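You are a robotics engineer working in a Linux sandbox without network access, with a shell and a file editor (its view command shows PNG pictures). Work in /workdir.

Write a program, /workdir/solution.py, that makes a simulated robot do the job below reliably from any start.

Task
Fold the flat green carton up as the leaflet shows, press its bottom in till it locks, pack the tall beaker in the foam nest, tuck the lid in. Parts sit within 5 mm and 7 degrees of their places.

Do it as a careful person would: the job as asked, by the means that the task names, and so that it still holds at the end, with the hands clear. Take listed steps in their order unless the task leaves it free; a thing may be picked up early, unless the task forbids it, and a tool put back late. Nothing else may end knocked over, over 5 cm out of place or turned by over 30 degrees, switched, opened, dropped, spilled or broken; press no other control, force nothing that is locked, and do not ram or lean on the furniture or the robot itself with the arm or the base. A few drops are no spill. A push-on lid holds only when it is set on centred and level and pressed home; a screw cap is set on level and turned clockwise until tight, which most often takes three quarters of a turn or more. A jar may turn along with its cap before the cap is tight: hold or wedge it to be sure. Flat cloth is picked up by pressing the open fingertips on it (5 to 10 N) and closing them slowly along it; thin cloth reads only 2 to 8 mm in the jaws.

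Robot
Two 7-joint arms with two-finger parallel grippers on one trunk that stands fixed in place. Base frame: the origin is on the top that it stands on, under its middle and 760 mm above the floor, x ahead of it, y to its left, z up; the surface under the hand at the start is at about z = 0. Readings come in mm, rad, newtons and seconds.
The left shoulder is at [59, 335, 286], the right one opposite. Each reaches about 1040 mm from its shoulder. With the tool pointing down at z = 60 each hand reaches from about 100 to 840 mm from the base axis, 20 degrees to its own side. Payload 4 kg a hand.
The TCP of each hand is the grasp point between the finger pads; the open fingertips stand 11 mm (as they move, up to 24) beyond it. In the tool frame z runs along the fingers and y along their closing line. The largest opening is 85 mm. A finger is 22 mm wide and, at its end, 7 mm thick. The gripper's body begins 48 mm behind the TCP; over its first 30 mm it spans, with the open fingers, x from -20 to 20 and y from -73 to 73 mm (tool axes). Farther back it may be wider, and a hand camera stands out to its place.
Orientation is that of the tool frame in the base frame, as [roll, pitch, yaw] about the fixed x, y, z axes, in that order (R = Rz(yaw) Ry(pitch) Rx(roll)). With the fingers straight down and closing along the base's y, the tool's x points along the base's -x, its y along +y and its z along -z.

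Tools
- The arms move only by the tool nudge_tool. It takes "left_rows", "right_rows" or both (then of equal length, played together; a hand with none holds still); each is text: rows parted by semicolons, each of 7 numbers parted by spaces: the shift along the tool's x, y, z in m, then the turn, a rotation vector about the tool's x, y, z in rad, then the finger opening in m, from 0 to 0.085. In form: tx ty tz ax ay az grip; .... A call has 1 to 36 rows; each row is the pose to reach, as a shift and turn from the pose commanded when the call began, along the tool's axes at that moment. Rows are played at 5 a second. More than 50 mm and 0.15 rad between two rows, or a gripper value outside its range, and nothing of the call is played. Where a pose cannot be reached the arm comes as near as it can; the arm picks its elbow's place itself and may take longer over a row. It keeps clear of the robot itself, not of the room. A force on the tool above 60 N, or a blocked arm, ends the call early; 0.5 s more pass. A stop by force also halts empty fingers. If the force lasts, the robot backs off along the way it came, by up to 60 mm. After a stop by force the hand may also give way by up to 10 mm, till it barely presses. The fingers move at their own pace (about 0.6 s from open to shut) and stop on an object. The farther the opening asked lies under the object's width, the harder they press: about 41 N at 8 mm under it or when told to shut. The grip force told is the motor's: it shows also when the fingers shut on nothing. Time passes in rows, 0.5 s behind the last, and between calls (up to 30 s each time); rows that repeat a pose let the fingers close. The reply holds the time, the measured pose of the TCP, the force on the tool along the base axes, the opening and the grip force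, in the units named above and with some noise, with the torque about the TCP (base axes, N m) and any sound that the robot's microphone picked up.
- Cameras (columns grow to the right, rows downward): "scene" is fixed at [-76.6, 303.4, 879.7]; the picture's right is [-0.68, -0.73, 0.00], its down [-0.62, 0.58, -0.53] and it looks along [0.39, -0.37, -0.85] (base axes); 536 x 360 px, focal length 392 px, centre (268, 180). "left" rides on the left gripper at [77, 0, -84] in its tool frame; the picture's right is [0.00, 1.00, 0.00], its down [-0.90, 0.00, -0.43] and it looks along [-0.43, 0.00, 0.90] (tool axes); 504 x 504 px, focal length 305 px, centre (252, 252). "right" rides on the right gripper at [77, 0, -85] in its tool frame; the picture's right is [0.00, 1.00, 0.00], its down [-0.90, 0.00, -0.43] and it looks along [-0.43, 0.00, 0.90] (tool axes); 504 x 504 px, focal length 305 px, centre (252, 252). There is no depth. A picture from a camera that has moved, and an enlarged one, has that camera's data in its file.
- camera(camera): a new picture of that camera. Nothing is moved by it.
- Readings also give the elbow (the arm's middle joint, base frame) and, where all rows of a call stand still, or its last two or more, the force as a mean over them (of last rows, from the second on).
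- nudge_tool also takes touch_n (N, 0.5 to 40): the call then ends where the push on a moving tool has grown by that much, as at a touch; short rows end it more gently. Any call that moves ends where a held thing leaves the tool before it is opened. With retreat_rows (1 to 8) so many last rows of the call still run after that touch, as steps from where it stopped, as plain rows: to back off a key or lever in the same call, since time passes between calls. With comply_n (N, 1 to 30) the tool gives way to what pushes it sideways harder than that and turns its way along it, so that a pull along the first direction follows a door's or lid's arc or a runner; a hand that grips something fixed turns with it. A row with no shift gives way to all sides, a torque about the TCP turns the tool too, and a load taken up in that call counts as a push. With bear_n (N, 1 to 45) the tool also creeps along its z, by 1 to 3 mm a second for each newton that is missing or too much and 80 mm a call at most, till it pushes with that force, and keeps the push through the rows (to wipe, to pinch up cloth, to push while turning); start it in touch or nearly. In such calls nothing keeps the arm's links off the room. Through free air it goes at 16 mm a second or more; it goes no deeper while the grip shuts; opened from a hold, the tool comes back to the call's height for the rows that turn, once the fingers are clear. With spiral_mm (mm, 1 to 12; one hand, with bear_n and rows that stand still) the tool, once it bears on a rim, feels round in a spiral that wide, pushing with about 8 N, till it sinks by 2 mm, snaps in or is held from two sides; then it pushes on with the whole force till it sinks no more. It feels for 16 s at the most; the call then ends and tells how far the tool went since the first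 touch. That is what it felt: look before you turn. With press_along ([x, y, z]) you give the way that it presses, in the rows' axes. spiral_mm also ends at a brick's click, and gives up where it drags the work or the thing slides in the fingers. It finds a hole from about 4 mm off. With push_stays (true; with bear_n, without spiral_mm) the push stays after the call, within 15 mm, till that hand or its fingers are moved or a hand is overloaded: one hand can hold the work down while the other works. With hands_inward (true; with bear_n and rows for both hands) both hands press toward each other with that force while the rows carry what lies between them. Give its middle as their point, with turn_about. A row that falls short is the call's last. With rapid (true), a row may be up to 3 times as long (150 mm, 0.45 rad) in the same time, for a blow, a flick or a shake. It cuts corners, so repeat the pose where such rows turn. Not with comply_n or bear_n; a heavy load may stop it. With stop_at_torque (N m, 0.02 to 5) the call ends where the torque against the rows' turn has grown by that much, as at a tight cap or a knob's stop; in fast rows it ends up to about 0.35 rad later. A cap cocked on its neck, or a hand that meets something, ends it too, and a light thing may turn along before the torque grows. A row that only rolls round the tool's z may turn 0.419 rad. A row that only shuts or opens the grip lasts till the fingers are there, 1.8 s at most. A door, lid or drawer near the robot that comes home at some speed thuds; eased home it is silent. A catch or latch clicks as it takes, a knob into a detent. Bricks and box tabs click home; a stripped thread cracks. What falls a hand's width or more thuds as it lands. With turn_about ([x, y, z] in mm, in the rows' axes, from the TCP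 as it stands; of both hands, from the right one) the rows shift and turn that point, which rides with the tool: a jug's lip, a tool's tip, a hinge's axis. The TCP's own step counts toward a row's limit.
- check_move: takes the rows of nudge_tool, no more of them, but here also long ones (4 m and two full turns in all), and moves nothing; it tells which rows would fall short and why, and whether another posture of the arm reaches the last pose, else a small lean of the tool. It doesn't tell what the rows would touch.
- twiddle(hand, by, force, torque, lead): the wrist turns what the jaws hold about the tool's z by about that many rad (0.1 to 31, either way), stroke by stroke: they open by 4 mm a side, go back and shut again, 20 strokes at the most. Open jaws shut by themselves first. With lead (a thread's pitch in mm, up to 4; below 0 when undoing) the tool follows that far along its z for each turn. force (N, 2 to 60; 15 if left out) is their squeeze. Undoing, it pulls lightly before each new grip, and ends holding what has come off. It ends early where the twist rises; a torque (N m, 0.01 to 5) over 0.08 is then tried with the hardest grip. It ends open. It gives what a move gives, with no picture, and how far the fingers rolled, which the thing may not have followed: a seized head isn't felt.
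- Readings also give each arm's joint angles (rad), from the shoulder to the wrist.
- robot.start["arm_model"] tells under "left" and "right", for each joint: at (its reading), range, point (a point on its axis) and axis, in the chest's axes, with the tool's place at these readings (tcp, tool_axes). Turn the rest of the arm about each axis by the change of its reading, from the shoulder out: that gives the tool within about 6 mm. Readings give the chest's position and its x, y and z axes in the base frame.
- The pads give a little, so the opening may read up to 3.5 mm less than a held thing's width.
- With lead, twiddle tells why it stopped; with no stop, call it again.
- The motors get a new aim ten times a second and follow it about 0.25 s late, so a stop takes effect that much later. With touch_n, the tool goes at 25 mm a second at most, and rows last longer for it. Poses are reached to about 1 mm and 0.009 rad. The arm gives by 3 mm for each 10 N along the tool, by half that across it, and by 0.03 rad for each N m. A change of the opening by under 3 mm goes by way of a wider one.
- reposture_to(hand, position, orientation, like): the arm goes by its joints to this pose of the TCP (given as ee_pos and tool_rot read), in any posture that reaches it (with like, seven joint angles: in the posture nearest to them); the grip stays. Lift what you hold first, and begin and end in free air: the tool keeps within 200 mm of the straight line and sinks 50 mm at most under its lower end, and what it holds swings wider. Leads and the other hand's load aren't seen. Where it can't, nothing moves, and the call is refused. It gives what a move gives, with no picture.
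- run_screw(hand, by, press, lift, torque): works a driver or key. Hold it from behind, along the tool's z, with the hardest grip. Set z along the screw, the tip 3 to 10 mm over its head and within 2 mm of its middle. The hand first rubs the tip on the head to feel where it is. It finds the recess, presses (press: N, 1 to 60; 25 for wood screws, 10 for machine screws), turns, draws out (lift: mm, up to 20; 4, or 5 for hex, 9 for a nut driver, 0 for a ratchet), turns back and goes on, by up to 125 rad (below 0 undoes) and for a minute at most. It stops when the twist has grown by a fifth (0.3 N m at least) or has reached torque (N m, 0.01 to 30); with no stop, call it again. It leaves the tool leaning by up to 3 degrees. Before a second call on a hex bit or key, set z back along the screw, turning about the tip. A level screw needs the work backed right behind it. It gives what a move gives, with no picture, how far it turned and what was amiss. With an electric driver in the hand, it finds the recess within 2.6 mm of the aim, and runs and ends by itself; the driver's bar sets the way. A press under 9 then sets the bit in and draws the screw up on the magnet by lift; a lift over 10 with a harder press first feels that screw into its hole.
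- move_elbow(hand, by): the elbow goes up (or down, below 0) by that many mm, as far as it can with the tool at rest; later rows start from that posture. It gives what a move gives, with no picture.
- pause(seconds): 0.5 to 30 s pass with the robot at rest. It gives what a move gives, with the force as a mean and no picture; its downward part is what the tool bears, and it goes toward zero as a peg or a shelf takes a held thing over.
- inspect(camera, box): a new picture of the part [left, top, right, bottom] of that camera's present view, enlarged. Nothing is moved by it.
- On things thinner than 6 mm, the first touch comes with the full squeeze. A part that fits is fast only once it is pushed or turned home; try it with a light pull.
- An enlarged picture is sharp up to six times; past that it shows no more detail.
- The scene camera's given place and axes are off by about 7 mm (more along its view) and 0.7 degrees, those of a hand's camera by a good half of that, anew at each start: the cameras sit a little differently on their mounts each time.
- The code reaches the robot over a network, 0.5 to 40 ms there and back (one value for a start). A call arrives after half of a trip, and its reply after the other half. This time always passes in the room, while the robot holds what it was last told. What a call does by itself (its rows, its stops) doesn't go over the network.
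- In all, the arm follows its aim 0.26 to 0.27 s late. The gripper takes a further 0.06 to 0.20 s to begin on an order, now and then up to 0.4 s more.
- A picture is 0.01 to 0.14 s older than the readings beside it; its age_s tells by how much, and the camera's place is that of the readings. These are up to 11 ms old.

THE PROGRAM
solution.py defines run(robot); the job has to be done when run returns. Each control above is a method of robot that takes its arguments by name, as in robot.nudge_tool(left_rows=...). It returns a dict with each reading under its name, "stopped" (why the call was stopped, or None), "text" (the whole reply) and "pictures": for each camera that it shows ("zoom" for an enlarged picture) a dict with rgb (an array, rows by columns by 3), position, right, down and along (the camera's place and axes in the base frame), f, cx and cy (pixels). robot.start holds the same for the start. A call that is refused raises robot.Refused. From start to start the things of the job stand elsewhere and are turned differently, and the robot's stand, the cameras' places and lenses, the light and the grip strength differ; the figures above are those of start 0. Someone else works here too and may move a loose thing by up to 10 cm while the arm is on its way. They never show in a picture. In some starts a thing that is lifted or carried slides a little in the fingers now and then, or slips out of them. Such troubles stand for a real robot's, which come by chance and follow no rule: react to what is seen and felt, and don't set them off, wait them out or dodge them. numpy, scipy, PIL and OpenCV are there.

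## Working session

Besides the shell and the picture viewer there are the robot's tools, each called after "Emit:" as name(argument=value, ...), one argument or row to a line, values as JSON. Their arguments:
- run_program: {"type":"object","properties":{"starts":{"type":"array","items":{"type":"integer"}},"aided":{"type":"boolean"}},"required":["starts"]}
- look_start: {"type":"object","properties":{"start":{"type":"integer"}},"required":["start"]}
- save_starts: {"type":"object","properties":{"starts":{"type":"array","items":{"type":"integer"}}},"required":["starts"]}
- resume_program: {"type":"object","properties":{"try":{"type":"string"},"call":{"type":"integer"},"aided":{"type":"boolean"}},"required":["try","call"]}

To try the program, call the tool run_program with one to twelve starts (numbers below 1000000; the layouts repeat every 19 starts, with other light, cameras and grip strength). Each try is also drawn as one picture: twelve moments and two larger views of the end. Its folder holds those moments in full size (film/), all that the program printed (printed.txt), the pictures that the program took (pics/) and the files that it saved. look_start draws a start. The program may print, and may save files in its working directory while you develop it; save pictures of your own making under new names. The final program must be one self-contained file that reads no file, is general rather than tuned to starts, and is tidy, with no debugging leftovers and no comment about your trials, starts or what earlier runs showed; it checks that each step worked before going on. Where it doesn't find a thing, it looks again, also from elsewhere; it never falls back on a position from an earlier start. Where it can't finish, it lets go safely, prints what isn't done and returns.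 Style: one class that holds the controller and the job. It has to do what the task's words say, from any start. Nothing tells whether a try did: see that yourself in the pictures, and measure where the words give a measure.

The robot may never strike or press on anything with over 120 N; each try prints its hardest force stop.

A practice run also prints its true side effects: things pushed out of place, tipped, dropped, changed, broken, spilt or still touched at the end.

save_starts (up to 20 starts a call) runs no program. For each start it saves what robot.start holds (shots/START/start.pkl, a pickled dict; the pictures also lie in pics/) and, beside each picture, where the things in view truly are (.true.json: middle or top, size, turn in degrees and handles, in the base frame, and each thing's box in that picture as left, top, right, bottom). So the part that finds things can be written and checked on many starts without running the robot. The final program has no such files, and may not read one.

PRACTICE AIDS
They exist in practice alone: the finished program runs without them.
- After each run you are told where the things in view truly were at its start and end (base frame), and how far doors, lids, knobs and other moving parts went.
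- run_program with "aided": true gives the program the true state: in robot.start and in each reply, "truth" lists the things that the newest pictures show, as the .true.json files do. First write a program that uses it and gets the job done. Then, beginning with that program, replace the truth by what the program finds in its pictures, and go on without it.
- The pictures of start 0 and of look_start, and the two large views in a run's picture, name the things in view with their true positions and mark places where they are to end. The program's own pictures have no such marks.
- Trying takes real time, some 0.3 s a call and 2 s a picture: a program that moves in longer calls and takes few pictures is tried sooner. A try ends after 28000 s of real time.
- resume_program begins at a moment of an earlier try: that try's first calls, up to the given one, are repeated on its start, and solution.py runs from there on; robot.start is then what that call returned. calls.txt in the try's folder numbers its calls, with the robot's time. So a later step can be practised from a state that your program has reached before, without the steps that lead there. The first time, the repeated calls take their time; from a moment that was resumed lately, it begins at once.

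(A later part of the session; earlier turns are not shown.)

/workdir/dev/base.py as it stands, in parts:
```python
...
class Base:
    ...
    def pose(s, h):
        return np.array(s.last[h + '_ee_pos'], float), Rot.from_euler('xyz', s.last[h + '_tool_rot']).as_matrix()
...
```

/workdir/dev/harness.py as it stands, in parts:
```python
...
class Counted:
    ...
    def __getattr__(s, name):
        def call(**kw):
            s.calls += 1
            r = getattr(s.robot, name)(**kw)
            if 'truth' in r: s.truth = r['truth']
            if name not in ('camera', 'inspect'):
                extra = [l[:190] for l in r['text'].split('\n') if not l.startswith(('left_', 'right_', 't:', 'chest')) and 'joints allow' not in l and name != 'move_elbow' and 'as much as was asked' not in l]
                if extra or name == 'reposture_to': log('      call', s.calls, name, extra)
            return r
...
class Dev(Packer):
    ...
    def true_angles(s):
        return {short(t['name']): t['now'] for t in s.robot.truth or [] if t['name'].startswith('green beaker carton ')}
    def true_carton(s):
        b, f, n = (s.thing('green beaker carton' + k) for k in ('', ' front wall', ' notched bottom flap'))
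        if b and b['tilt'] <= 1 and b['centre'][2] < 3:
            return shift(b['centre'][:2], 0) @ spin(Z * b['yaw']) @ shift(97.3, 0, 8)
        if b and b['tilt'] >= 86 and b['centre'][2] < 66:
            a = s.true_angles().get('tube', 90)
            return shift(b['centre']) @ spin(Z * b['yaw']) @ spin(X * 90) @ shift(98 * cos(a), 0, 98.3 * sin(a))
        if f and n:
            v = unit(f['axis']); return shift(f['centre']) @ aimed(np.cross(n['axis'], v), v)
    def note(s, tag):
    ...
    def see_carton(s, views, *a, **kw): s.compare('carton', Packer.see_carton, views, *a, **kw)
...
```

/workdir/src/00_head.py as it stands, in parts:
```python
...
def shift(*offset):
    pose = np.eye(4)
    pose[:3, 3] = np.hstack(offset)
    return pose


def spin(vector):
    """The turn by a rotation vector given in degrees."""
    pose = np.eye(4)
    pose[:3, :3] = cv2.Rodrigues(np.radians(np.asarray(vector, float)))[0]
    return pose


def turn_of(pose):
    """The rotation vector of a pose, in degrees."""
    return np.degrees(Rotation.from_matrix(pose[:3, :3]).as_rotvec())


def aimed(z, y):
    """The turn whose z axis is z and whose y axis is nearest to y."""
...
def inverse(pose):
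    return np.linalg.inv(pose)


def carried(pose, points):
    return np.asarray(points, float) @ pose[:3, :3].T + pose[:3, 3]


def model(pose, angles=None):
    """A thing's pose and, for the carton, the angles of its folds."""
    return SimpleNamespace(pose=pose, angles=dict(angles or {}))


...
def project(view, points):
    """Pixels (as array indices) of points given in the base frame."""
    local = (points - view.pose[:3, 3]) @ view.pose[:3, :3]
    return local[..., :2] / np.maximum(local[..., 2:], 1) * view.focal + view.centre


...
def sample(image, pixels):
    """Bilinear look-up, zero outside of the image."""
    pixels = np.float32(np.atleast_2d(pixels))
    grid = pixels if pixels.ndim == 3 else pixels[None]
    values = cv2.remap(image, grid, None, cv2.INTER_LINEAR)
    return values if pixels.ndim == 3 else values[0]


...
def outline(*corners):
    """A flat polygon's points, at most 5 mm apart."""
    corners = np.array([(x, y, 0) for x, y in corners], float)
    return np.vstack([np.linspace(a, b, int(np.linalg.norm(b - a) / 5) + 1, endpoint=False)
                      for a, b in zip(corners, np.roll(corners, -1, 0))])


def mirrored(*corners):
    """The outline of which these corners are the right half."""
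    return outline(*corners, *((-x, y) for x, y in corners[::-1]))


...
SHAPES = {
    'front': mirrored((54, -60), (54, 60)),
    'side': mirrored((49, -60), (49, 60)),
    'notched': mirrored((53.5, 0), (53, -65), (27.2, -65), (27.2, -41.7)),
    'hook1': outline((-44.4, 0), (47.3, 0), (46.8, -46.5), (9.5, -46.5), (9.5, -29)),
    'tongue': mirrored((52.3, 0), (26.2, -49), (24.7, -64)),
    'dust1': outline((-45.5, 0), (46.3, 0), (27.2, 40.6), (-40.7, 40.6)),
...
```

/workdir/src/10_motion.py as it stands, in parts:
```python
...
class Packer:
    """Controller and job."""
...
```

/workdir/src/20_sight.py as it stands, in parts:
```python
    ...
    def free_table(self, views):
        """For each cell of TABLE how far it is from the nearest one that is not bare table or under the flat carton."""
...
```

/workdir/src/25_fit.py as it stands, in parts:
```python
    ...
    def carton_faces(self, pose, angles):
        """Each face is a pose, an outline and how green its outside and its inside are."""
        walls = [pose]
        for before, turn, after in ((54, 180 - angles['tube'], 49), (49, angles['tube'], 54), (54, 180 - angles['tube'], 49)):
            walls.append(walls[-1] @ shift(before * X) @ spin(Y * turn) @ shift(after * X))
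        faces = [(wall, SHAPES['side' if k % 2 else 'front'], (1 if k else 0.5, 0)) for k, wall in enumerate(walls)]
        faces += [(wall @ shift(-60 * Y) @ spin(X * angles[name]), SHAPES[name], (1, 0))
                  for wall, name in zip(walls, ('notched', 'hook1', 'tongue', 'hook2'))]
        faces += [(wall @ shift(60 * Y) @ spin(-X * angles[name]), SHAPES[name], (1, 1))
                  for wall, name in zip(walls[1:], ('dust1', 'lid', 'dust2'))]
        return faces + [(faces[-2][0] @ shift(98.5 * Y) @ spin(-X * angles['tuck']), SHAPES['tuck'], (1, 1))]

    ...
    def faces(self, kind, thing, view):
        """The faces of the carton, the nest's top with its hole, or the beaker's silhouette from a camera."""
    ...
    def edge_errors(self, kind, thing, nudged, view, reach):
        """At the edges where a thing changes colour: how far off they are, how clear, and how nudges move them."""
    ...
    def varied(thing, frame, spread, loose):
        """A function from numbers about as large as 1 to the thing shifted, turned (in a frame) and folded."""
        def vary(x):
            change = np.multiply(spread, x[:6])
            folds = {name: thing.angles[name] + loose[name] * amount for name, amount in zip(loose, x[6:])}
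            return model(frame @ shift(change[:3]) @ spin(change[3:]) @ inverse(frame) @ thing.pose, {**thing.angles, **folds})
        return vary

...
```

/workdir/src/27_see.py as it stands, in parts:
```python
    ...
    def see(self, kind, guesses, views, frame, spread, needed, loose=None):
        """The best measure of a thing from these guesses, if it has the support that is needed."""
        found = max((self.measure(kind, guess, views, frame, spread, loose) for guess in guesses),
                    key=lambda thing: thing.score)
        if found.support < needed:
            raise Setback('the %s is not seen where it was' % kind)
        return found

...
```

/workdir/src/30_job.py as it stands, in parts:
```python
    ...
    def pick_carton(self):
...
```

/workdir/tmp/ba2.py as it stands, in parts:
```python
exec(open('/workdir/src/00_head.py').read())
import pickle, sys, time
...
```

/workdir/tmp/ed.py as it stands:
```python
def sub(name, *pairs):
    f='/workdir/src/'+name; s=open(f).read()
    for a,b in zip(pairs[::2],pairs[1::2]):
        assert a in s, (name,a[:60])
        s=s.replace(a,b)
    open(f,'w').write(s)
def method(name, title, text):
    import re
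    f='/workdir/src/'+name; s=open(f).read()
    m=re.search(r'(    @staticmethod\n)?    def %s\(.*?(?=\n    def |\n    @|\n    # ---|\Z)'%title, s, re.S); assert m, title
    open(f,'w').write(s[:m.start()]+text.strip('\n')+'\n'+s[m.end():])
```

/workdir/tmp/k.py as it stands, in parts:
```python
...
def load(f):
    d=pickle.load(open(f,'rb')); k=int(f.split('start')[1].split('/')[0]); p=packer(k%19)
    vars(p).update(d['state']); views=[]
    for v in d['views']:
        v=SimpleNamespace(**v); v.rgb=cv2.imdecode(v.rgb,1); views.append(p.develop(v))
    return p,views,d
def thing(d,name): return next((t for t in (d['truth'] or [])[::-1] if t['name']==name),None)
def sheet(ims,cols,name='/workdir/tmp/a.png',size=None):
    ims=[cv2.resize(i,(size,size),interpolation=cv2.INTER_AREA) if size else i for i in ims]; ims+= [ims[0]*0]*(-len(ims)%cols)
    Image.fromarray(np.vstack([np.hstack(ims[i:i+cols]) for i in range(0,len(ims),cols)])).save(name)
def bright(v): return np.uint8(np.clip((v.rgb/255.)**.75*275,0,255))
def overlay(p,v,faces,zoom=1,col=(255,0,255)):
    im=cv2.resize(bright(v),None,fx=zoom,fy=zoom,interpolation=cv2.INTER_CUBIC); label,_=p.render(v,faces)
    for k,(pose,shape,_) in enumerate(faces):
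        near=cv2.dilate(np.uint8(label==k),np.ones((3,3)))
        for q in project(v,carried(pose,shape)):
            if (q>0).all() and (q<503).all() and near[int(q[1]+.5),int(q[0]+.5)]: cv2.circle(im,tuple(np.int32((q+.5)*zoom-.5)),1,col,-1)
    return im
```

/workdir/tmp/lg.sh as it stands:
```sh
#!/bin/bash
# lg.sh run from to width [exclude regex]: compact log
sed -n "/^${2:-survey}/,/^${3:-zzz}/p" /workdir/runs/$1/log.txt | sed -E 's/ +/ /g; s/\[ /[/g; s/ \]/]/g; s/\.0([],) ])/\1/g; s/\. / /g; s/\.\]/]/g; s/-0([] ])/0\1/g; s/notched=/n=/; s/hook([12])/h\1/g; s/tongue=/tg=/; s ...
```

View /workdir/tmp/a.png

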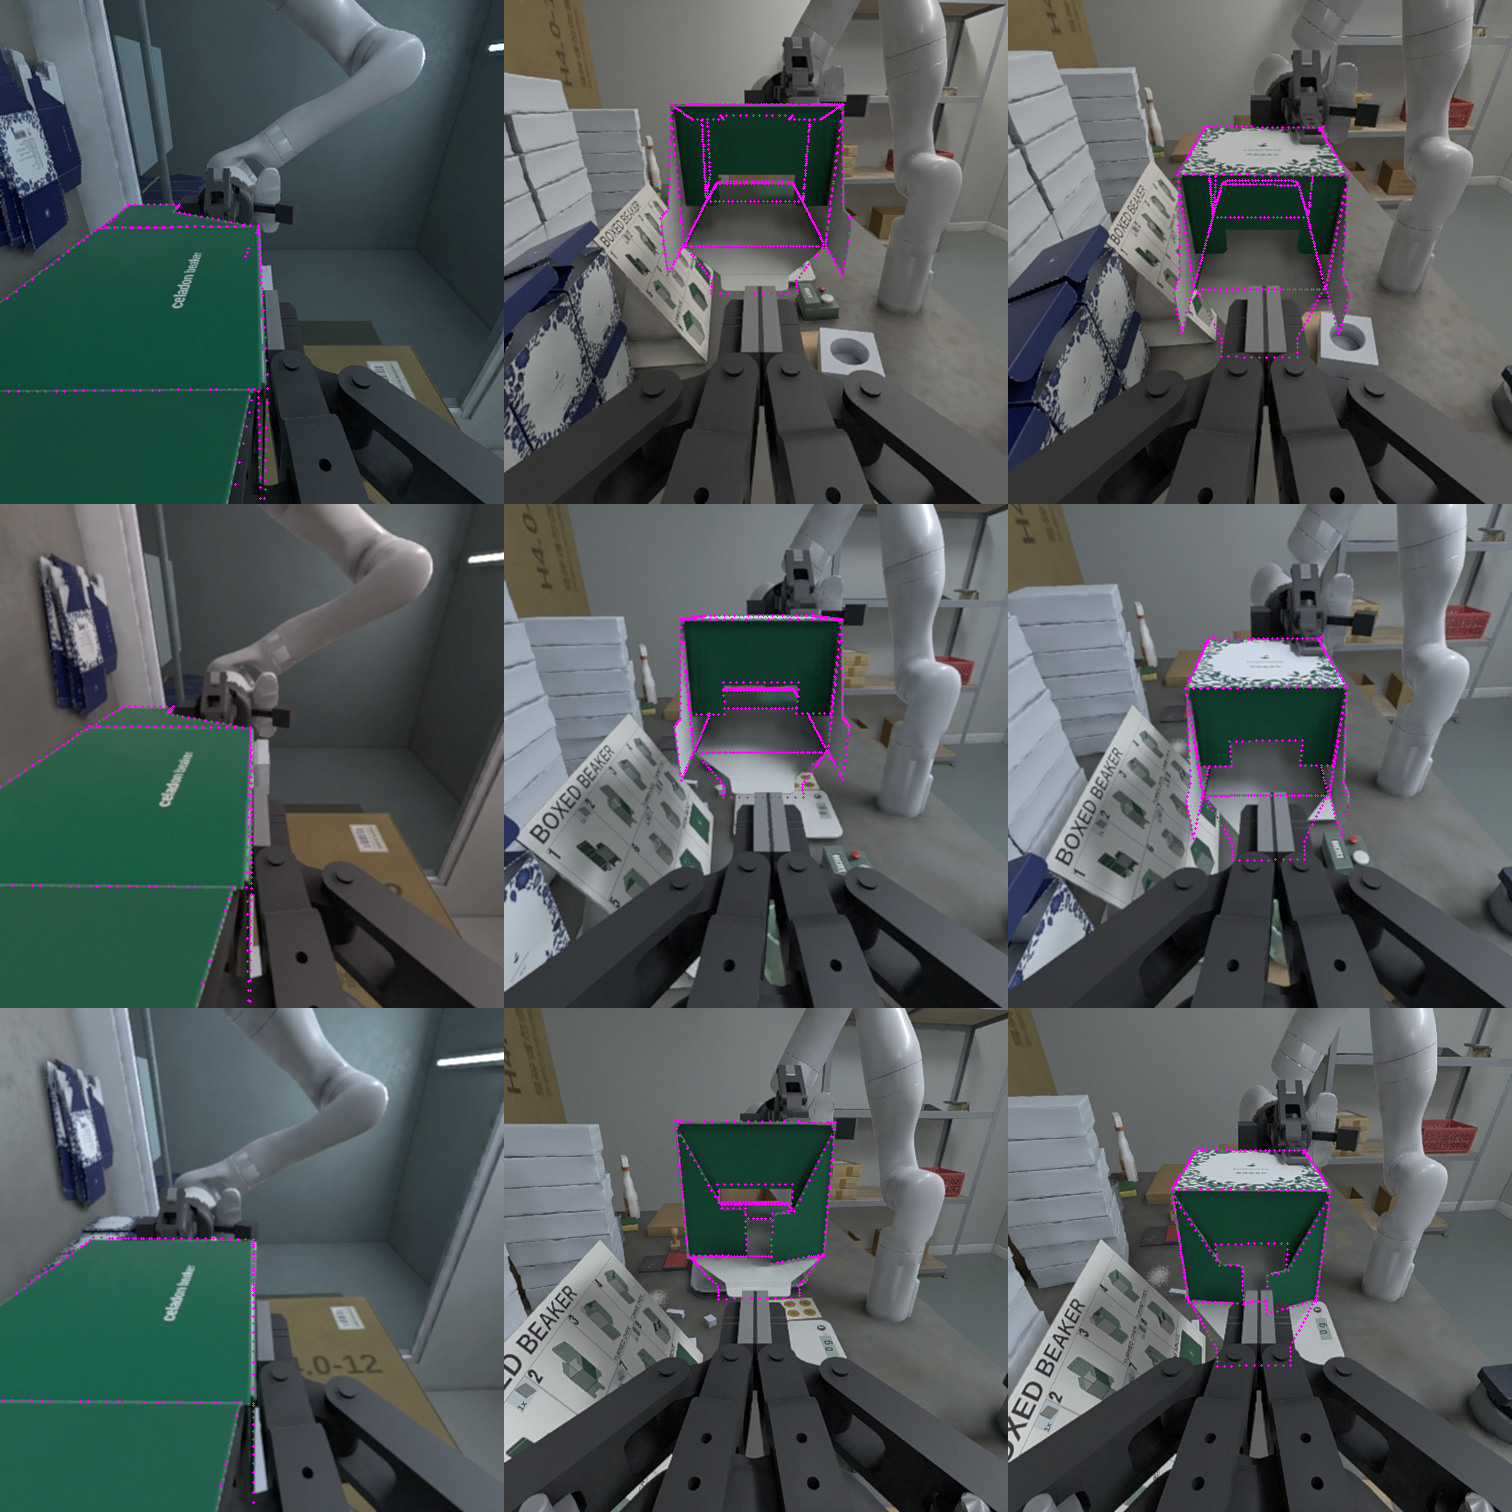

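```bash
cd /workdir && python3 - <<'E'
s=open('/workdir/dev/harness.py').read()
s=s.replace("for t in s.robot.truth or [] if t['name'].startswith('green beaker carton ')}","for t in (s.robot.truth or [])[::-1] if t['name'].startswith('green beaker carton ')}")
s=s.replace("return shift(f['centre']) @ aimed(np.cross(n['axis'], v), v)","return shift(f['centre']) @ aimed(np.cross(n['axis'], v), v) @ shift(1.7 * Y)")
open('/workdir/dev/harness.py','w').write(s)
E
cat > tmp/th.py <<'E'
exec(open('/workdir/tmp/k.py').read())
from multiprocessing import Pool
import re
F=[f for f in sorted(glob.glob('runs/040_*/see_*carton.pkl')) if pickle.load(open(f,'rb'))['step']=='fold_bottom']
def one(a):
    f,spread=a
    p,vs,d=load(f)
    if d['pose'] is None: return None
    T=d['pose']@shift(1.7*Y); pose=p.carton.pose
    loose=dict(tube=2, notched=12, hook1=6, hook2=6, tongue=4, dust1=8, dust2=2, lid=2)
    c=p.see('carton',[model(pose,{**p.carton.angles,**g}) for g in d['args'][1:] or [{}]],vs,pose@shift(45,15,0),spread,0,loose)
    e=inverse(T)@c.pose; e0=inverse(T)@pose; at=np.array([0,-60,-50.])
    return np.r_[carried(e,at)-at,turn_of(e)],np.r_[carried(e0,at)-at,turn_of(e0)],c.support,f[9:-11]
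if __name__=='__main__':
    cv2.setNumThreads(1)
    for spread in eval(sys.argv[1]):
        R=[r for r in Pool(2).map(one,[(f,spread) for f in F]) if r]; E=np.array([r[0] for r in R])
        print(spread,len(R),'mean',E.mean(0),'rms',np.sqrt((E**2).mean(0)),'max',abs(E).max(0),'sup',min(r[2] for r in R).round(2))
    for r in sorted(R,key=lambda r:-abs(r[0][:3]).max())[:5]: print(r[3],r[0],'prior',r[1],round(r[2],2))
E
export OMP_NUM_THREADS=1 OPENBLAS_NUM_THREADS=1; time python3 tmp/th.py '[(3,2,1.5,2,2,3),(1,1,.3,.3,.3,2),(1,.5,.5,.5,.5,1.5)]'
```

```text
(3, 2, 1.5, 2, 2, 3) 25 mean [ 0.3  1.  -0.2  0.5 -0.1 -0.3] rms [0.6 2.5 0.9 1.2 0.4 0.8] max [1.4 8.2 2.7 3.6 1.1 2.2] sup 0.5
(1, 1, 0.3, 0.3, 0.3, 2) 25 mean [ 0.5 -0.3 -0.5  0.4 -0.1  0.2] rms [1.4 3.9 1.2 1.2 0.4 1.6] max [ 6.2 15.2  3.2  3.3  1.   7.7] sup 0.23
(1, 0.5, 0.5, 0.5, 0.5, 1.5) 25 mean [ 2.  -0.9 -0.4  0.3 -0.1  1.2] rms [5.6 6.  1.2 1.2 0.3 4.5] max [19.8 20.5  3.4  3.2  0.7 16.6] sup 0.19
start2/see_109 [ 19.8 -20.5  -0.3  -1.8   0.4  15.2] prior [ 21.7 -20.1  -2.1  -1.1   0.   16.1] 0.21
start8/see_115 [ 19.7 -19.7  -3.4   1.4   0.4  16.6] prior [ 21.1 -20.2  -3.7   1.4   0.2  17.5] 0.19
start8/see_087 [ 0.5  6.  -2.4  2.8 -0.6 -1.1] prior [-0.2  4.3 -1.2  2.3 -0.   0.2] 0.7
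start8/see_100 [ 0.6  4.9 -2.3  3.2 -0.2 -0.2] prior [ 1.2  7.1 -3.2  3.6 -0.8 -1.6] 0.68
start6/see_088 [ 0.7  3.1 -0.7  2.1 -0.4  0.6] prior [12.3  0.6 -2.4  3.6 -0.6  7.8] 0.66
real	0m52.556s
user	1m39.931s
sys	0m1.105s
```

```bash
cd /workdir && cat > tmp/ov2.py <<'E'
exec(open('/workdir/tmp/k.py').read())
ims=[]
for f in sys.argv[1:]:
    p,vs,d=load(glob.glob('runs/%s_start%s/see_%03d_*.pkl'%(f.split('/')[0],f.split('/')[1],int(f.split('/')[2])))[0])
    p.see_carton(vs,*d['args']); T=d['pose']@shift(1.7*Y)
    print({h:(c[:3,3],turn_of(c)) for h,c in p.correction.items()}); print([ (t['name'][20:],t['centre'],t['axis']) for t in d['truth'] if t['name'] in('green beaker carton front wall','green beaker carton notched bottom flap')][-2:])
    for v in vs:
        im=overlay(p,v,p.faces('carton',p.carton,v),2); 
        for pose,shape,_ in p.carton_faces(T,{**p.carton.angles}):
            for q in project(v,carried(pose,shape))[::2]: cv2.circle(im,tuple(np.int32((q+.5)*2-.5)),1,(255,255,0),-1)
        ims.append(im[160:720,260:780] if v.hand=='left' else im[360:920,100:620])
sheet(ims,3)
E
python3 tmp/ov2.py 040/8/87 040/6/75
```

```text
{'left': (array([ 0.6,  1.3, -8.6]), array([ 0.1, -0.1,  0.1])), 'right': (array([-0.2, -2.9, -3.8]), array([-0. , -0.2,  0.2]))}
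[('front wall', [418.0, -41.0, 414.0], [-0.09, -0.99, -0.04]), ('notched bottom flap', [423.0, 15.0, 387.0], [-1.0, 0.09, 0.0])]
{'left': (array([-5.2, -0.9, -1.2]), array([-0.2,  0.1,  0. ])), 'right': (array([ 1.7,  0.8, -1. ]), array([-0.3, -0.6, -0. ]))}
[('front wall', [418.0, -43.0, 416.0], [-0.08, -1.0, 0.0]), ('notched bottom flap', [423.0, 13.0, 387.0], [-1.0, 0.08, 0.0])]
```

View /workdir/tmp/a.png

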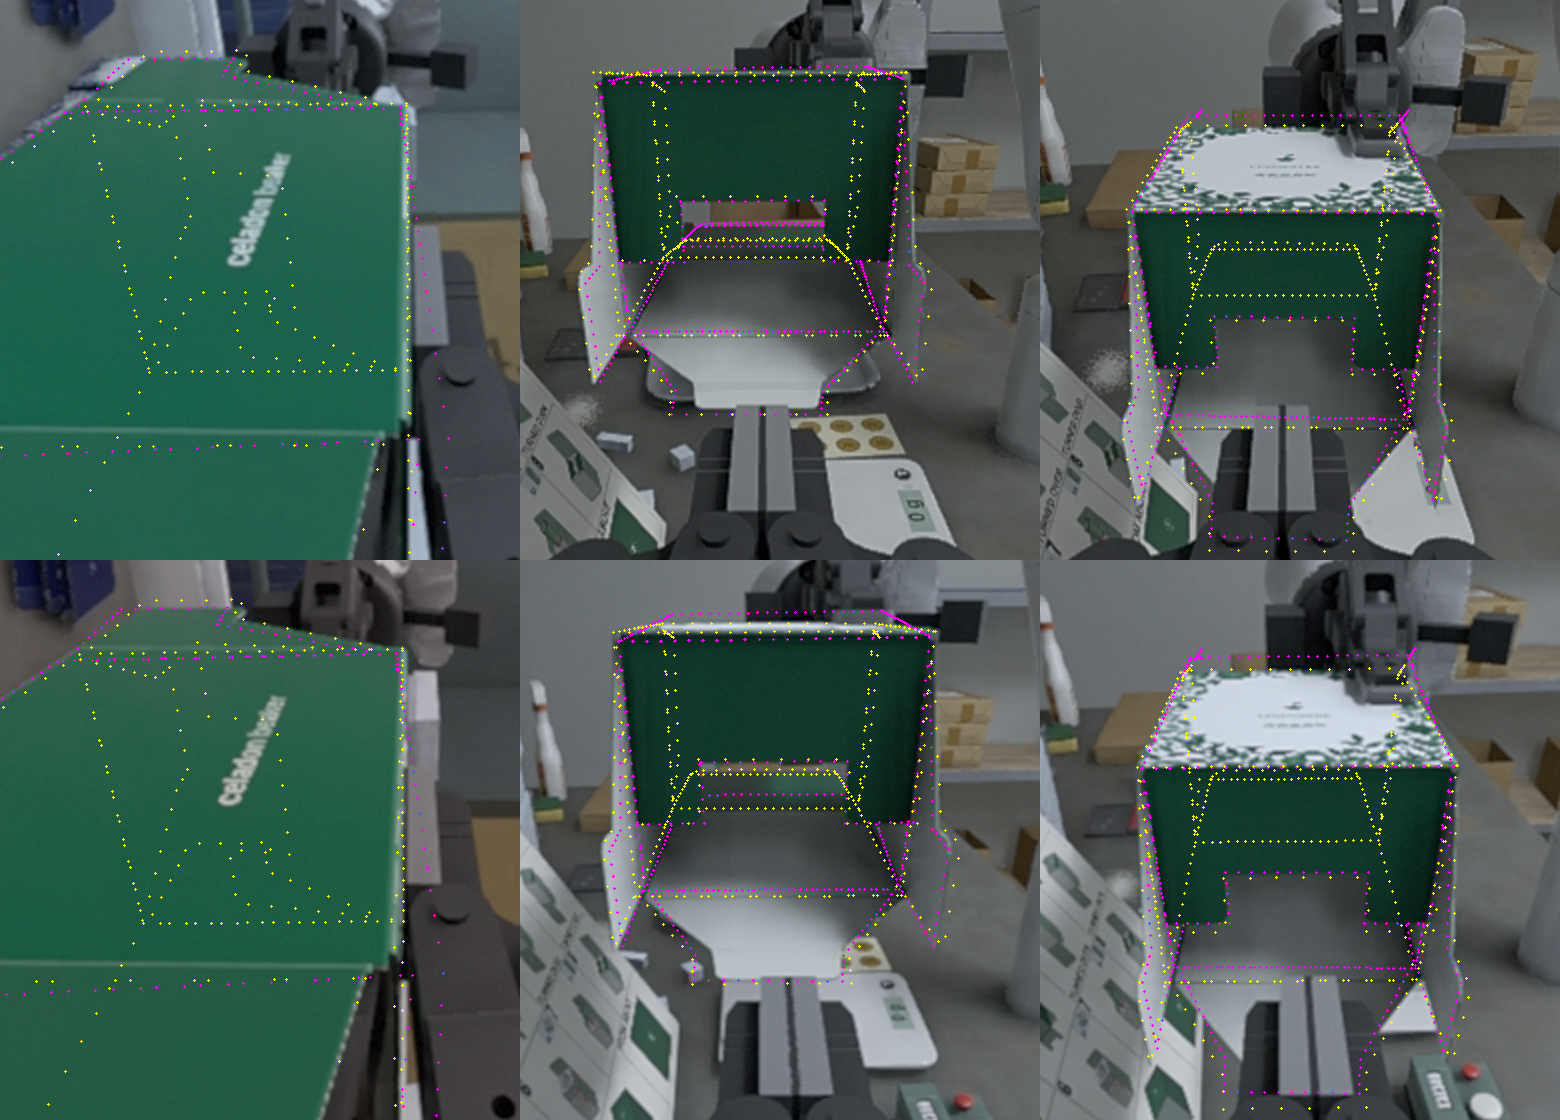

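```bash
cd /workdir && cat > tmp/shape.py <<'E'
exec(open('/workdir/tmp/k.py').read())
from multiprocessing import Pool
P=dict(hn=0,zn=0,hh=0,ht=0,nx=0,ny=0,hy=0,hx=0,hs=0,ty=0,tx=0,W=0,D=0,dy=0)
def carton_faces(self,pose,a):
    W,D=54+a['W'],49+a['D']; walls=[pose@shift(a['dy']*Y*a['held'])]
    for b,t,c in ((W,180-a['tube'],D),(D,a['tube'],W),(W,180-a['tube'],D)): walls.append(walls[-1]@shift(b*X)@spin(Y*t)@shift(c*X))
    F=[(w,SHAPES['side']*[D/49,1,1] if k%2 else SHAPES['front']*[W/54,1,1],(1 if k else .5,0)) for k,w in enumerate(walls)]
    sh={'notched':SHAPES['notched']*[1+a['nx']/53,1+a['ny']/65,1],'hook1':SHAPES['hook1']*[1+a['hx']/47,1+a['hy']/47,1]+a['hs']*X,'tongue':SHAPES['tongue']*[1+a['tx']/52,1+a['ty']/64,1]}; sh['hook2']=sh['hook1']*[-1,1,1]
    F+=[(w@shift(0,-60+a[h],a['zn']*(n=='notched'))@spin(X*a[n]),sh[n],(1,0)) for w,n,h in zip(walls,('notched','hook1','tongue','hook2'),('hn','hh','ht','hh'))]
    F+=[(w@shift(60*Y)@spin(-X*a[n]),SHAPES[n],(1,1)) for w,n in zip(walls[1:],('dust1','lid','dust2'))]
    return F+[(F[-2][0]@shift(98.5*Y)@spin(-X*a['tuck']),SHAPES['tuck'],(1,1))]
Packer.carton_faces=carton_faces
A=dict(tube=.5,notched=3,hook1=1,hook2=1,tongue=1,dust1=1,dust2=1,lid=1)
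def one(a):
    f,par=a; p,vs,d=load(f); held=d['args'][0]=='held'
    base=model(d['pose'],{**p.carton.angles,**d['angles'],**par,'held':held})
    sp=(.6,.6,.6,.3,.3,.3) if held else (1,1,.3,.1,.1,.5)
    x=np.zeros(6+len(A)+len(P)); vary=p.varied(base,d['pose'],sp,{**A,**{k:1 for k in P}}); n=6+len(A)
    for reach in (4,3,2,2):
        parts=[p.edge_errors('carton',vary(x),[vary(x+c) for c in .01*np.eye(len(x))],v,reach) for v in vs]
        o,c,M=(np.concatenate(q) for q in zip(*parts)); M=M*100; st=np.zeros(n)
        for _ in range(3):
            w=c/(1+((o-M[:,:n]@st)/1.2)**2)**2/4
            st=np.linalg.solve(M[:,:n].T*w@M[:,:n]+np.eye(n),M[:,:n].T@(w*o)-x[:n])
        H=M.T*w@M; g=M.T@(w*o); H[:n,:n]+=np.eye(n); g[:n]-=x[:n]; x[:n]+=st
    K=H[n:,:n]@np.linalg.inv(H[:n,:n])
    return H[n:,n:]-K@H[:n,n:],g[n:]-K@g[:n],w.sum()*4/len(o)
if __name__=='__main__':
    cv2.setNumThreads(1); F=[]
    for f in sorted(glob.glob('runs/040_*/see_*carton.pkl')):
        d=pickle.load(open(f,'rb'))
        if d['pose'] is not None and (d['step']=='fold_bottom' and d['angles'].get('notched',0)<160 and np.linalg.norm((d['pose']-d['state']['carton'].pose)[:3,3])<8 or d['args'][0]=='lying'): F.append(f)
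    par=dict(P,dy=1.7); pool=Pool(2)
    for it in range(3):
        R=pool.map(one,[(f,par) for f in F]); H=sum(r[0] for r in R); g=sum(r[1] for r in R); v=np.array(list(par.values()),float)
        v+=np.linalg.solve(H+np.eye(len(v))*.3,g-.3*v); par=dict(zip(par,v)); print(len(F),round(np.mean([r[2] for r in R]),3),{k:round(float(x),1) for k,x in par.items()})
E
export OMP_NUM_THREADS=1 OPENBLAS_NUM_THREADS=1; time python3 tmp/shape.py
```

```text
30 0.669 {'hn': 0.8, 'zn': -0.1, 'hh': 0.6, 'ht': 0.5, 'nx': 0.1, 'ny': 0.7, 'hy': 0.5, 'hx': 0.5, 'hs': -0.3, 'ty': -0.1, 'tx': 0.4, 'W': 0.0, 'D': 0.2, 'dy': 1.6}
30 0.689 {'hn': 1.2, 'zn': -0.2, 'hh': 1.0, 'ht': 0.7, 'nx': 0.1, 'ny': 1.1, 'hy': 0.7, 'hx': 0.7, 'hs': -0.6, 'ty': 0.0, 'tx': 0.4, 'W': 0.0, 'D': 0.2, 'dy': 1.7}
30 0.693 {'hn': 1.5, 'zn': -0.2, 'hh': 1.1, 'ht': 0.7, 'nx': 0.1, 'ny': 1.5, 'hy': 0.7, 'hx': 0.8, 'hs': -0.7, 'ty': 0.0, 'tx': 0.4, 'W': 0.1, 'D': 0.2, 'dy': 1.8}
real	0m7.925s
user	0m13.820s
sys	0m0.882s
```

```bash
cd /workdir && python3 - <<'E'
exec(open('/workdir/tmp/ed.py').read())
sub('00_head.py',"mirrored((53.5, 0), (53, -65), (27.2, -65), (27.2, -41.7))","mirrored((53.6, 0), (53.1, -66.6), (27.2, -66.6), (27.2, -42.9))",
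"outline((-44.4, 0), (47.3, 0), (46.8, -46.5), (9.5, -46.5), (9.5, -29))","outline((-45.8, 0), (47.4, 0), (46.9, -47.3), (9, -47.3), (9, -29.5))",
"mirrored((52.3, 0), (26.2, -49), (24.7, -64))","mirrored((52.7, 0), (26.4, -49), (24.9, -64))")
sub('25_fit.py','''        faces += [(wall @ shift(-60 * Y) @ spin(X * angles[name]), SHAPES[name], (1, 0))
                  for wall, name in zip(walls, ('notched', 'hook1', 'tongue', 'hook2'))]''','''        faces += [(wall @ shift(-hinge * Y) @ spin(X * angles[name]), SHAPES[name], (1, 0))
                  for wall, name, hinge in zip(walls, ('notched', 'hook1', 'tongue', 'hook2'), (58.4, 58.8, 59.3, 58.8))]''')
s=open('/workdir/tmp/th.py').read()
s=s.replace("pose=p.carton.pose\n","""pose=p.carton.pose
    tool=p.aim['right']; pose0=pose
    up=tool[:3,1]; at=carried(pose,(45,15,0)); at-=up*((at-tool[:3,3])@up); pose=shift(at)@aimed(up,pose[:3,1])@shift(-45,-15,0)
""")
open('/workdir/tmp/th.py','w').write(s.replace("print(spread,len(R),","print('prior',np.array([r[1] for r in R])[:,2:5].mean(0),abs(np.array([r[1] for r in R])[:,2:5]).max(0)); print(spread,len(R),"))
E
export OMP_NUM_THREADS=1 OPENBLAS_NUM_THREADS=1; time python3 tmp/th.py '[(3,2,.3,.2,.3,3),(3,2,.5,.4,.4,4)]'
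```

```text
prior [ 0.2 -0.1  0.1] [0.7 0.4 0.3]
(3, 2, 0.3, 0.2, 0.3, 3) 25 mean [ 0.2  0.   0.1 -0.1 -0.  -0.1] rms [0.5 1.2 0.4 0.2 0.2 0.3] max [1.3 4.2 0.8 0.3 0.4 0.9] sup 0.58
prior [ 0.2 -0.1  0.1] [0.7 0.4 0.3]
(3, 2, 0.5, 0.4, 0.4, 4) 25 mean [ 0.3  0.2  0.1 -0.1 -0.1 -0.2] rms [0.5 1.4 0.6 0.3 0.2 0.4] max [0.9 4.7 0.9 0.6 0.5 0.9] sup 0.59
start6/see_075 [ 0.4  4.7 -0.7  0.4 -0.4 -0.8] prior [-0.7  0.3  0.5  0.   0.1 -0.4] 0.64
start8/see_087 [ 0.6  4.5 -0.9  0.3 -0.5 -0.9] prior [-0.   2.2 -0.2 -0.1 -0.2  0.2] 0.72
start2/see_109 [ 0.9 -1.6  0.2 -0.1 -0.  -0.2] prior [ 21.4 -19.3   0.3  -0.2   0.3  16.1] 0.87
start4/see_075 [ 0.2 -1.1  0.9 -0.5  0.1  0.4] prior [-0.2 -0.2  0.5 -0.1  0.2  0.1] 0.6
start8/see_129 [-0.2 -1.   0.4 -0.   0.   0.1] prior [ 0.5  0.4 -0.  -0.  -0.2 -0.4] 0.92
real	0m31.759s
user	1m0.927s
sys	0m0.596s
```

```bash
cd /workdir && python3 - <<'E'
exec(open('/workdir/tmp/ed.py').read())
method('27_see.py','see_carton','''
    def see_carton(self, views, state, *guesses):
        """Measures the carton. Each guess is a set of folds that it may have by now."""
        pose = self.carton.pose
        if state == 'held':
            pad, middle = self.aim['right'], carried(pose, (45, 15, 0))
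            middle -= pad[:3, 1] * ((middle - pad[:3, 3]) @ pad[:3, 1])
            pose = shift(middle) @ aimed(pad[:3, 1], pose[:3, 1]) @ shift(-45, -15, 0)
        pivot, spread, needed, loose = {
            'lying': (0 * Y, (4, 4, 0.2, 0.1, 0.1, 2), 0.65, dict(tube=1, notched=4, hook2=4, lid=4)),
            'lifted': (-60 * Y, (2, 2, 2, 4, 2, 2), 0.55, dict(tube=3, notched=4, lid=6, dust1=6, dust2=6, tuck=6)),
            'held': ((45, 15, 0), (2, 1.2, 0.3, 0.2, 0.3, 3), 0.4,
                     dict(tube=1.5, notched=10, hook1=5, hook2=5, tongue=5, dust1=8, dust2=5, lid=5)),
            'standing': ((0, -60, -49), (3, 0.3, 4, 0.3, 2, 0.3), 0.5, dict(tube=0.5, dust1=8, dust2=8, lid=8, tuck=8))}[state]
        guesses = [model(pose, {**self.carton.angles, **guess}) for guess in guesses or [{}]]
        self.carton = self.see('carton', guesses, views, pose @ shift(pivot), spread, needed, loose)
''')
method('25_fit.py','varied','''
    @staticmethod
    def varied(thing, frame, spread, loose):
        """A function from numbers about as large as 1 to the thing shifted, turned (in a frame) and folded.

        A fold that is still straight is taken to be much less loose."""
        def vary(x):
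            change = np.multiply(spread, x[:6])
            folds = {name: thing.angles[name] + amount * loose[name] * (1 if abs(thing.angles[name]) > 5 else 0.25)
                     for name, amount in zip(loose, x[6:])}
            return model(frame @ shift(change[:3]) @ spin(change[3:]) @ inverse(frame) @ thing.pose, {**thing.angles, **folds})
        return vary
''')
E
cat > tmp/tc.py <<'E'
exec(open('/workdir/tmp/k.py').read())
from multiprocessing import Pool
import re
def one(f):
    p,vs,d=load(f); st=d['args'][0]
    if d['pose'] is None: return None
    T=d['pose']
    if st=='held' and len(d['args'])==1 and d['step']=='open_tube': st='lifted'
    if '040' in f and st in ('held','lifted'): T=T@shift(1.7*Y)
    if st not in sys.argv[2]: return None
    try: p.see_carton(vs,st,*d['args'][1:])
    except Setback: return st,np.ones(6)*99,0,f[5:-11]
    e=inverse(T)@p.carton.pose; at=np.array({'held':[0,-60,-50.],'lifted':[-30,60,0],'lying':[-40,-120,0],'standing':[0,60,-49]}[st])
    return st,np.r_[carried(e,at)-at,turn_of(e)],p.carton.support,f[5:-11]+' '+' '.join('%s=%.0f(%.0f)'%(k,p.carton.angles[k],v) for k,v in sorted(d['angles'].items()) if abs(v-p.carton.angles[k])>6)
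if __name__=='__main__':
    cv2.setNumThreads(1); R=[r for r in Pool(2).map(one,sorted(glob.glob(sys.argv[1]))) if r]
    for st in sys.argv[2].split(','):
        Q=[r for r in R if r[0]==st]; E=np.array([r[1] for r in Q if r[2]])
        print(st,len(Q),'mean',E.mean(0),'sd',E.std(0),'sup',np.sort([r[2] for r in Q])[:4].round(2).tolist())
        for k,r in enumerate(sorted(Q,key=lambda r:-abs(r[1][:3]).max())):
            if k<2 or '=' in r[3] or not r[2]: print('  ',r[3],r[1],round(r[2],2))
E
export OMP_NUM_THREADS=1 OPENBLAS_NUM_THREADS=1; time python3 tmp/tc.py 'runs/040*/see_*carton.pkl' lying,lifted,held,standing | cut -c1-170
```

```text
lying 8 mean [-0.3 -0.9 -0.6 -0.1  0.1  0. ] sd [0.4 0.6 0.7 0.2 0.2 0.3] sup [0.7900000214576721, 0.7900000214576721, 0.8600000143051147, 0.9300000071525574]
   040_start4/see_024  [-1.2 -2.2 -0.3 -0.2  0.5 -0.8] 0.79
   040_start8/see_031  [-0.1 -0.2 -1.7  0.2  0.2  0. ] 0.97
lifted 6 mean [ 0.3 -1.1 -0.9  0.1  0.4 -0.1] sd [0.4 0.8 0.6 0.3 0.1 0.2] sup [0.9200000166893005, 0.9300000071525574, 0.9599999785423279, 0.9599999785423279]
   040_start3/see_043  [ 0.4 -1.6 -1.9  0.1  0.4 -0.2] 0.96
   040_start4/see_040  [ 0.2 -1.9 -1.3 -0.2  0.6 -0. ] 0.93
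held 31 mean [ 0.2 -0.2  0.1 -0.1 -0.  -0. ] sd [0.6 1.  0.9 0.3 0.2 0.3] sup [0.5699999928474426, 0.5799999833106995, 0.5899999737739563, 0.6299999952316284]
   040_start2/see_055  [ 0.8  0.9 -3.5  1.3 -0.5  0.3] 0.57
   040_start8/see_087  [ 0.8  2.8 -0.7  0.  -0.4 -0.5] 0.69
   040_start2/see_109 tongue=-1(7) [ 0.9 -2.   0.2 -0.1  0.1 -0.3] 0.88
   040_start2/see_080 notched=91(170) [ 0.9  0.6  0.1 -0.2  0.   0. ] 0.58
   040_start2/see_123 hook1=91(110) hook2=91(110) notched=91(113) tongue=91(106) [ 0.6 -0.1 -0.9  0.  -0.3 -0.1] 0.86
   040_start8/see_129 hook1=91(104) hook2=91(105) notched=90(106) tongue=91(102) [ 0.7 -0.  -0.  -0.  -0.3 -0. ] 0.93
   040_start6/see_088 dust1=-13(-6) [ 0.1  0.3  0.6 -0.1 -0.  -0.1] 0.81
   040_start4/see_088 hook2=82(149) [ 0.5 -0.3  0.5 -0.3 -0.1 -0.2] 0.7
   040_start3/see_080 notched=104(111) [-0.3  0.  -0.1  0.3 -0.1 -0.1] 0.66
standing 33 mean [-0.6  0.2  0.2  1.4  0.  -0. ] sd [1.  1.5 0.7 2.5 0.4 0.2] sup [0.699999988079071, 0.7099999785423279, 0.7400000095367432, 0.7400000095367432]
   040_start8/see_155 dust1=-28(-21) lid=-8(-1) [-1.9 -3.9 -0.5  7.9 -0.5  0.3] 0.71
   040_start8/see_147 dust1=-14(-6) lid=-8(-1) [-3.  -3.4 -1.2  7.3 -0.5  0.6] 0.7
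   040_start7/see_225 dust1=75(89) dust2=75(89) tuck=79(98) [ 0.4  3.2 -0.9  0.3  0.3 -0. ] 0.89
   040_start8/see_181 dust1=-28(-21) lid=-7(-0) [-1.8 -2.9 -1.1  6.6 -0.6  0.4] 0.74
   040_start8/see_223 lid=-36(-29) [-2.8 -2.5 -0.6  5.9 -0.6  0.2] 0.76
   040_start8/see_214 lid=-38(-30) [-1.8 -2.5  0.2  6.  -0.   0.2] 0.74
   040_start8/see_204 lid=-6(-0) [-2.4 -2.4 -0.5  6.  -0.2  0.3] 0.74
   040_start4/see_233 tuck=88(99) [ 0.1  0.8  1.2  0.3 -0.2 -0.2] 0.96
   040_start7/see_218 tuck=87(99) [ 0.2  1.2  0.7  0.3  0.5 -0. ] 0.96
   040_start4/see_240 dust1=58(89) dust2=58(89) tuck=68(98) [ 1.   0.8  0.1  0.3 -0.  -0.3] 0.91
   040_start3/see_245 dust1=58(88) dust2=58(88) tuck=70(98) [ 0.9  0.7  0.1  0.4  0.1 -0. ] 0.87
   040_start7/see_136 tuck=9(-0) [-0.3  0.7 -0.2  0.3  0.5 -0.2] 0.95
real	0m27.590s
user	0m51.428s
sys	0m0.450s
```

```bash
cd /workdir && tmp/lg.sh 040_start2 insert_nest zzz 170 | head -16; tmp/lg.sh 040_start8 stand_box zzz 150 '^ (flare|pinch|bent|upright|\(|lid c|nest)' | head -24;  tmp/lg.sh 040_start6 SETBACK zzz 170
```

```text
insert_nest 158
 call 159 nudge_tool ['stops so far: 1']
 call 160 pause ['stops so far: 1']
 see c161 nest held 0.59/17 moved [-1 -1 1] nest [-1.3 -0.2 -0.2] 0 1 0
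 see c161 st 0.94/119 moved 0
 call 162 nudge_tool ['stops so far: 1']
 call 163 nudge_tool ['stops so far: 1']
 call 164 pause ['stops so far: 1']
 call 165 nudge_tool ['stops so far: 1']
 call 166 nudge_tool ['stops so far: 1']
 nest c166 d1=-17 d2=-16 ([383,131,60],179,90) ('nest',[383,179,152],2)
 call 167 nudge_tool ['stops so far: 1']
 nest in c167 d1=-17 d2=-16 ([383,131,60],179,90) ('nest',[383,180,114],1)
 call 169 nudge_tool ['stops so far: 1']
 call 170 nudge_tool ['stops so far: 1']
 call 171 nudge_tool ['stops so far: 1']
stand_box 129
 call 130 nudge_tool ['stops so far: 1']
 call 131 nudge_tool ['stops so far: 1']
 call 132 nudge_tool ['stops so far: 1']
 call 133 nudge_tool ['stops so far: 1']
 call 135 nudge_tool ['stops so far: 1']
 call 136 nudge_tool ['stops so far: 1']
 call 137 pause ['stops so far: 1']
 call 138 nudge_tool ['stops so far: 1']
 call 139 nudge_tool ['stops so far: 1']
 call 140 pause ['stops so far: 1']
 down c140 d1=-6 ([374,-12,67],180,90) 
 call 141 nudge_tool ['stops so far: 1']
 call 142 nudge_tool ['stops so far: 1']
 call 143 nudge_tool ['stops so far: 1']
 call 144 nudge_tool ['stops so far: 1']
 call 145 nudge_tool ['stops so far: 1']
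 call 146 pause ['stops so far: 1']
 see c147 st 0.70/119 moved [-6 0 -15] err [-2.8 -9.2 -9.2] [7 0 1] d1=-14(-6) lid=-8(-1)
flare_flaps 147
 call 148 nudge_tool ['stops so far: 1']
 call 149 nudge_tool ['stops so far: 1']
 call 150 nudge_tool ['stops so far: 1']
 call 151 pause ['stops so far: 1']
SETBACK c94 the left hand was stopped: row 12 (left hand): the arm was blocked; 
 fail nest beaker c94 d1=-6 d2=-12 h1=75 h2=72 lid=-3 tg=10 ([420,-60,322],161,3) F [-0.1 1.1 -2] [0.3 -1.1 1.8] ('nest',[226,38,32],0) ('beaker',[389,11,54],0)
 call 95 pause ['stops so far: 1']
 call 96 nudge_tool ['stops so far: 1']
 call 98 nudge_tool ['stops so far: 1']
survey 98
 call 99 nudge_tool ['stops so far: 1']
 call 100 nudge_tool ['heard: thud','stops so far: 1']
 call 101 nudge_tool ['stops so far: 1']
 call 102 pause ['stops so far: 1']
 call 105 nudge_tool ['stops so far: 1']
 call 107 pause ['stops so far: 1']
 call 110 nudge_tool ['stops so far: 1']
 call 111 pause ['stops so far: 1']
 call 114 nudge_tool ['stops so far: 1']
 call 115 pause ['stops so far: 1']
 see c117 thin 0.11 0.98 0.86 err [328.1 -49.6 -291.6] [-93 61 -89] n=96(90) d1=-14(-6) d2=-2(-11) nest [4.3 0.6 -0.1] 1 0 0 beaker [0.9 0.2 -1.5] 1 0
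SETBACK c117 the carton is not seen on the table
 fail nest beaker c117 d1=-6 d2=-11 h1=75 h2=68 lid=-3 ([378,113,66],73,95) ('nest',[221,38,32],0) ('beaker',[389,11,54],0)
 call 118 pause ['stops so far: 1']
 call 119 nudge_tool ['stops so far: 1']
 call 120 nudge_tool ['stops so far: 1']
survey 120
 end nest beaker c120 h1=74 tg=-2 ([378,113,66],73,95) ('nest',[221,38,32],0) ('beaker',[389,11,54],0)
UNFINISHED 187.0
```

```bash
cd /workdir && sed -i "s/'t:', 'chest'))/'t:', 'chest', 'stops so far'))/" dev/harness.py && tmp/lg.sh 040_start2 pick_beaker zzz 190 'stops so far' | head -16; cat > tmp/fm.py <<'E'
exec(open('/workdir/tmp/k.py').read())
ims=[]
for f in sys.argv[1:]:
    p,vs,d=load(glob.glob('runs/%s_start%s/see_*things.pkl'%tuple(f.split('/')))[0])
    st=pickle.load(open(glob.glob('runs/%s_start%s/ckpt_*pick_carton.pkl'%tuple(f.split('/')))[0],'rb')); p.carton,p.nest,p.beaker=st['carton'],st['nest'],st['beaker']
    free=p.free_table(vs)
    G=np.stack(np.meshgrid(np.arange(40,640,1.25),np.arange(-400,640,1.25),0,indexing='ij'),-1)[:,:,0]
    st=[np.where((sample(v.clear,project(v,G))>.99)[...,None],sample(np.float32(bright(v)),project(v,G)),np.nan) for v in vs]
    im=np.uint8(np.nan_to_num(np.nanmedian(st,0))); m=cv2.resize(np.uint8(free>0),im.shape[1::-1],interpolation=0)
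    im[cv2.morphologyEx(m,cv2.MORPH_GRADIENT,np.ones((2,2)))>0]=(255,0,255)
    for y in range(-400,640,100): cv2.putText(im,str(y),(int((y+400)/1.25),12),0,.4,(255,255,0))
    for x in range(100,640,100): cv2.putText(im,str(x),(0,int((x-40)/1.25)),0,.4,(255,255,0))
    ims.append(im)
sheet(ims,2)
E
python3 tmp/fm.py 040/8 036/14 040/2 040/7 2>/dev/null
```

```text
pick_beaker 173
 see c176 beak 0.38/7 moved [-2 -4 0] beaker [0 -5.6 -7.6] 1 0
insert_beaker 182
 see c185 beak held 0.20/1 moved [1 2 3] beaker [-1.8 -1.8 -5.3] 2 0
 see c185 st 0.91/175 moved 0
 beaker False c190 d1=-17 d2=-16 lid=-7 ([382,129,60],177,90) ('beaker',[383,181,62],0)
SETBACK c190 the beaker did not come to stand in the nest
 fail nest beaker c190 d1=-17 d2=-16 lid=-7 ([382,129,60],177,90) ('nest',[383,180,28],0) ('beaker',[383,181,62],0)
insert_beaker 193
 end nest beaker c193 d1=-17 d2=-16 ([382,128,60],176,90) F [-1.3 0.4 -1.5] [1.7 0.2 -0.4] ('nest',[383,179,28],2) ('beaker',[383,180,294],0)
UNFINISHED 311.7
```

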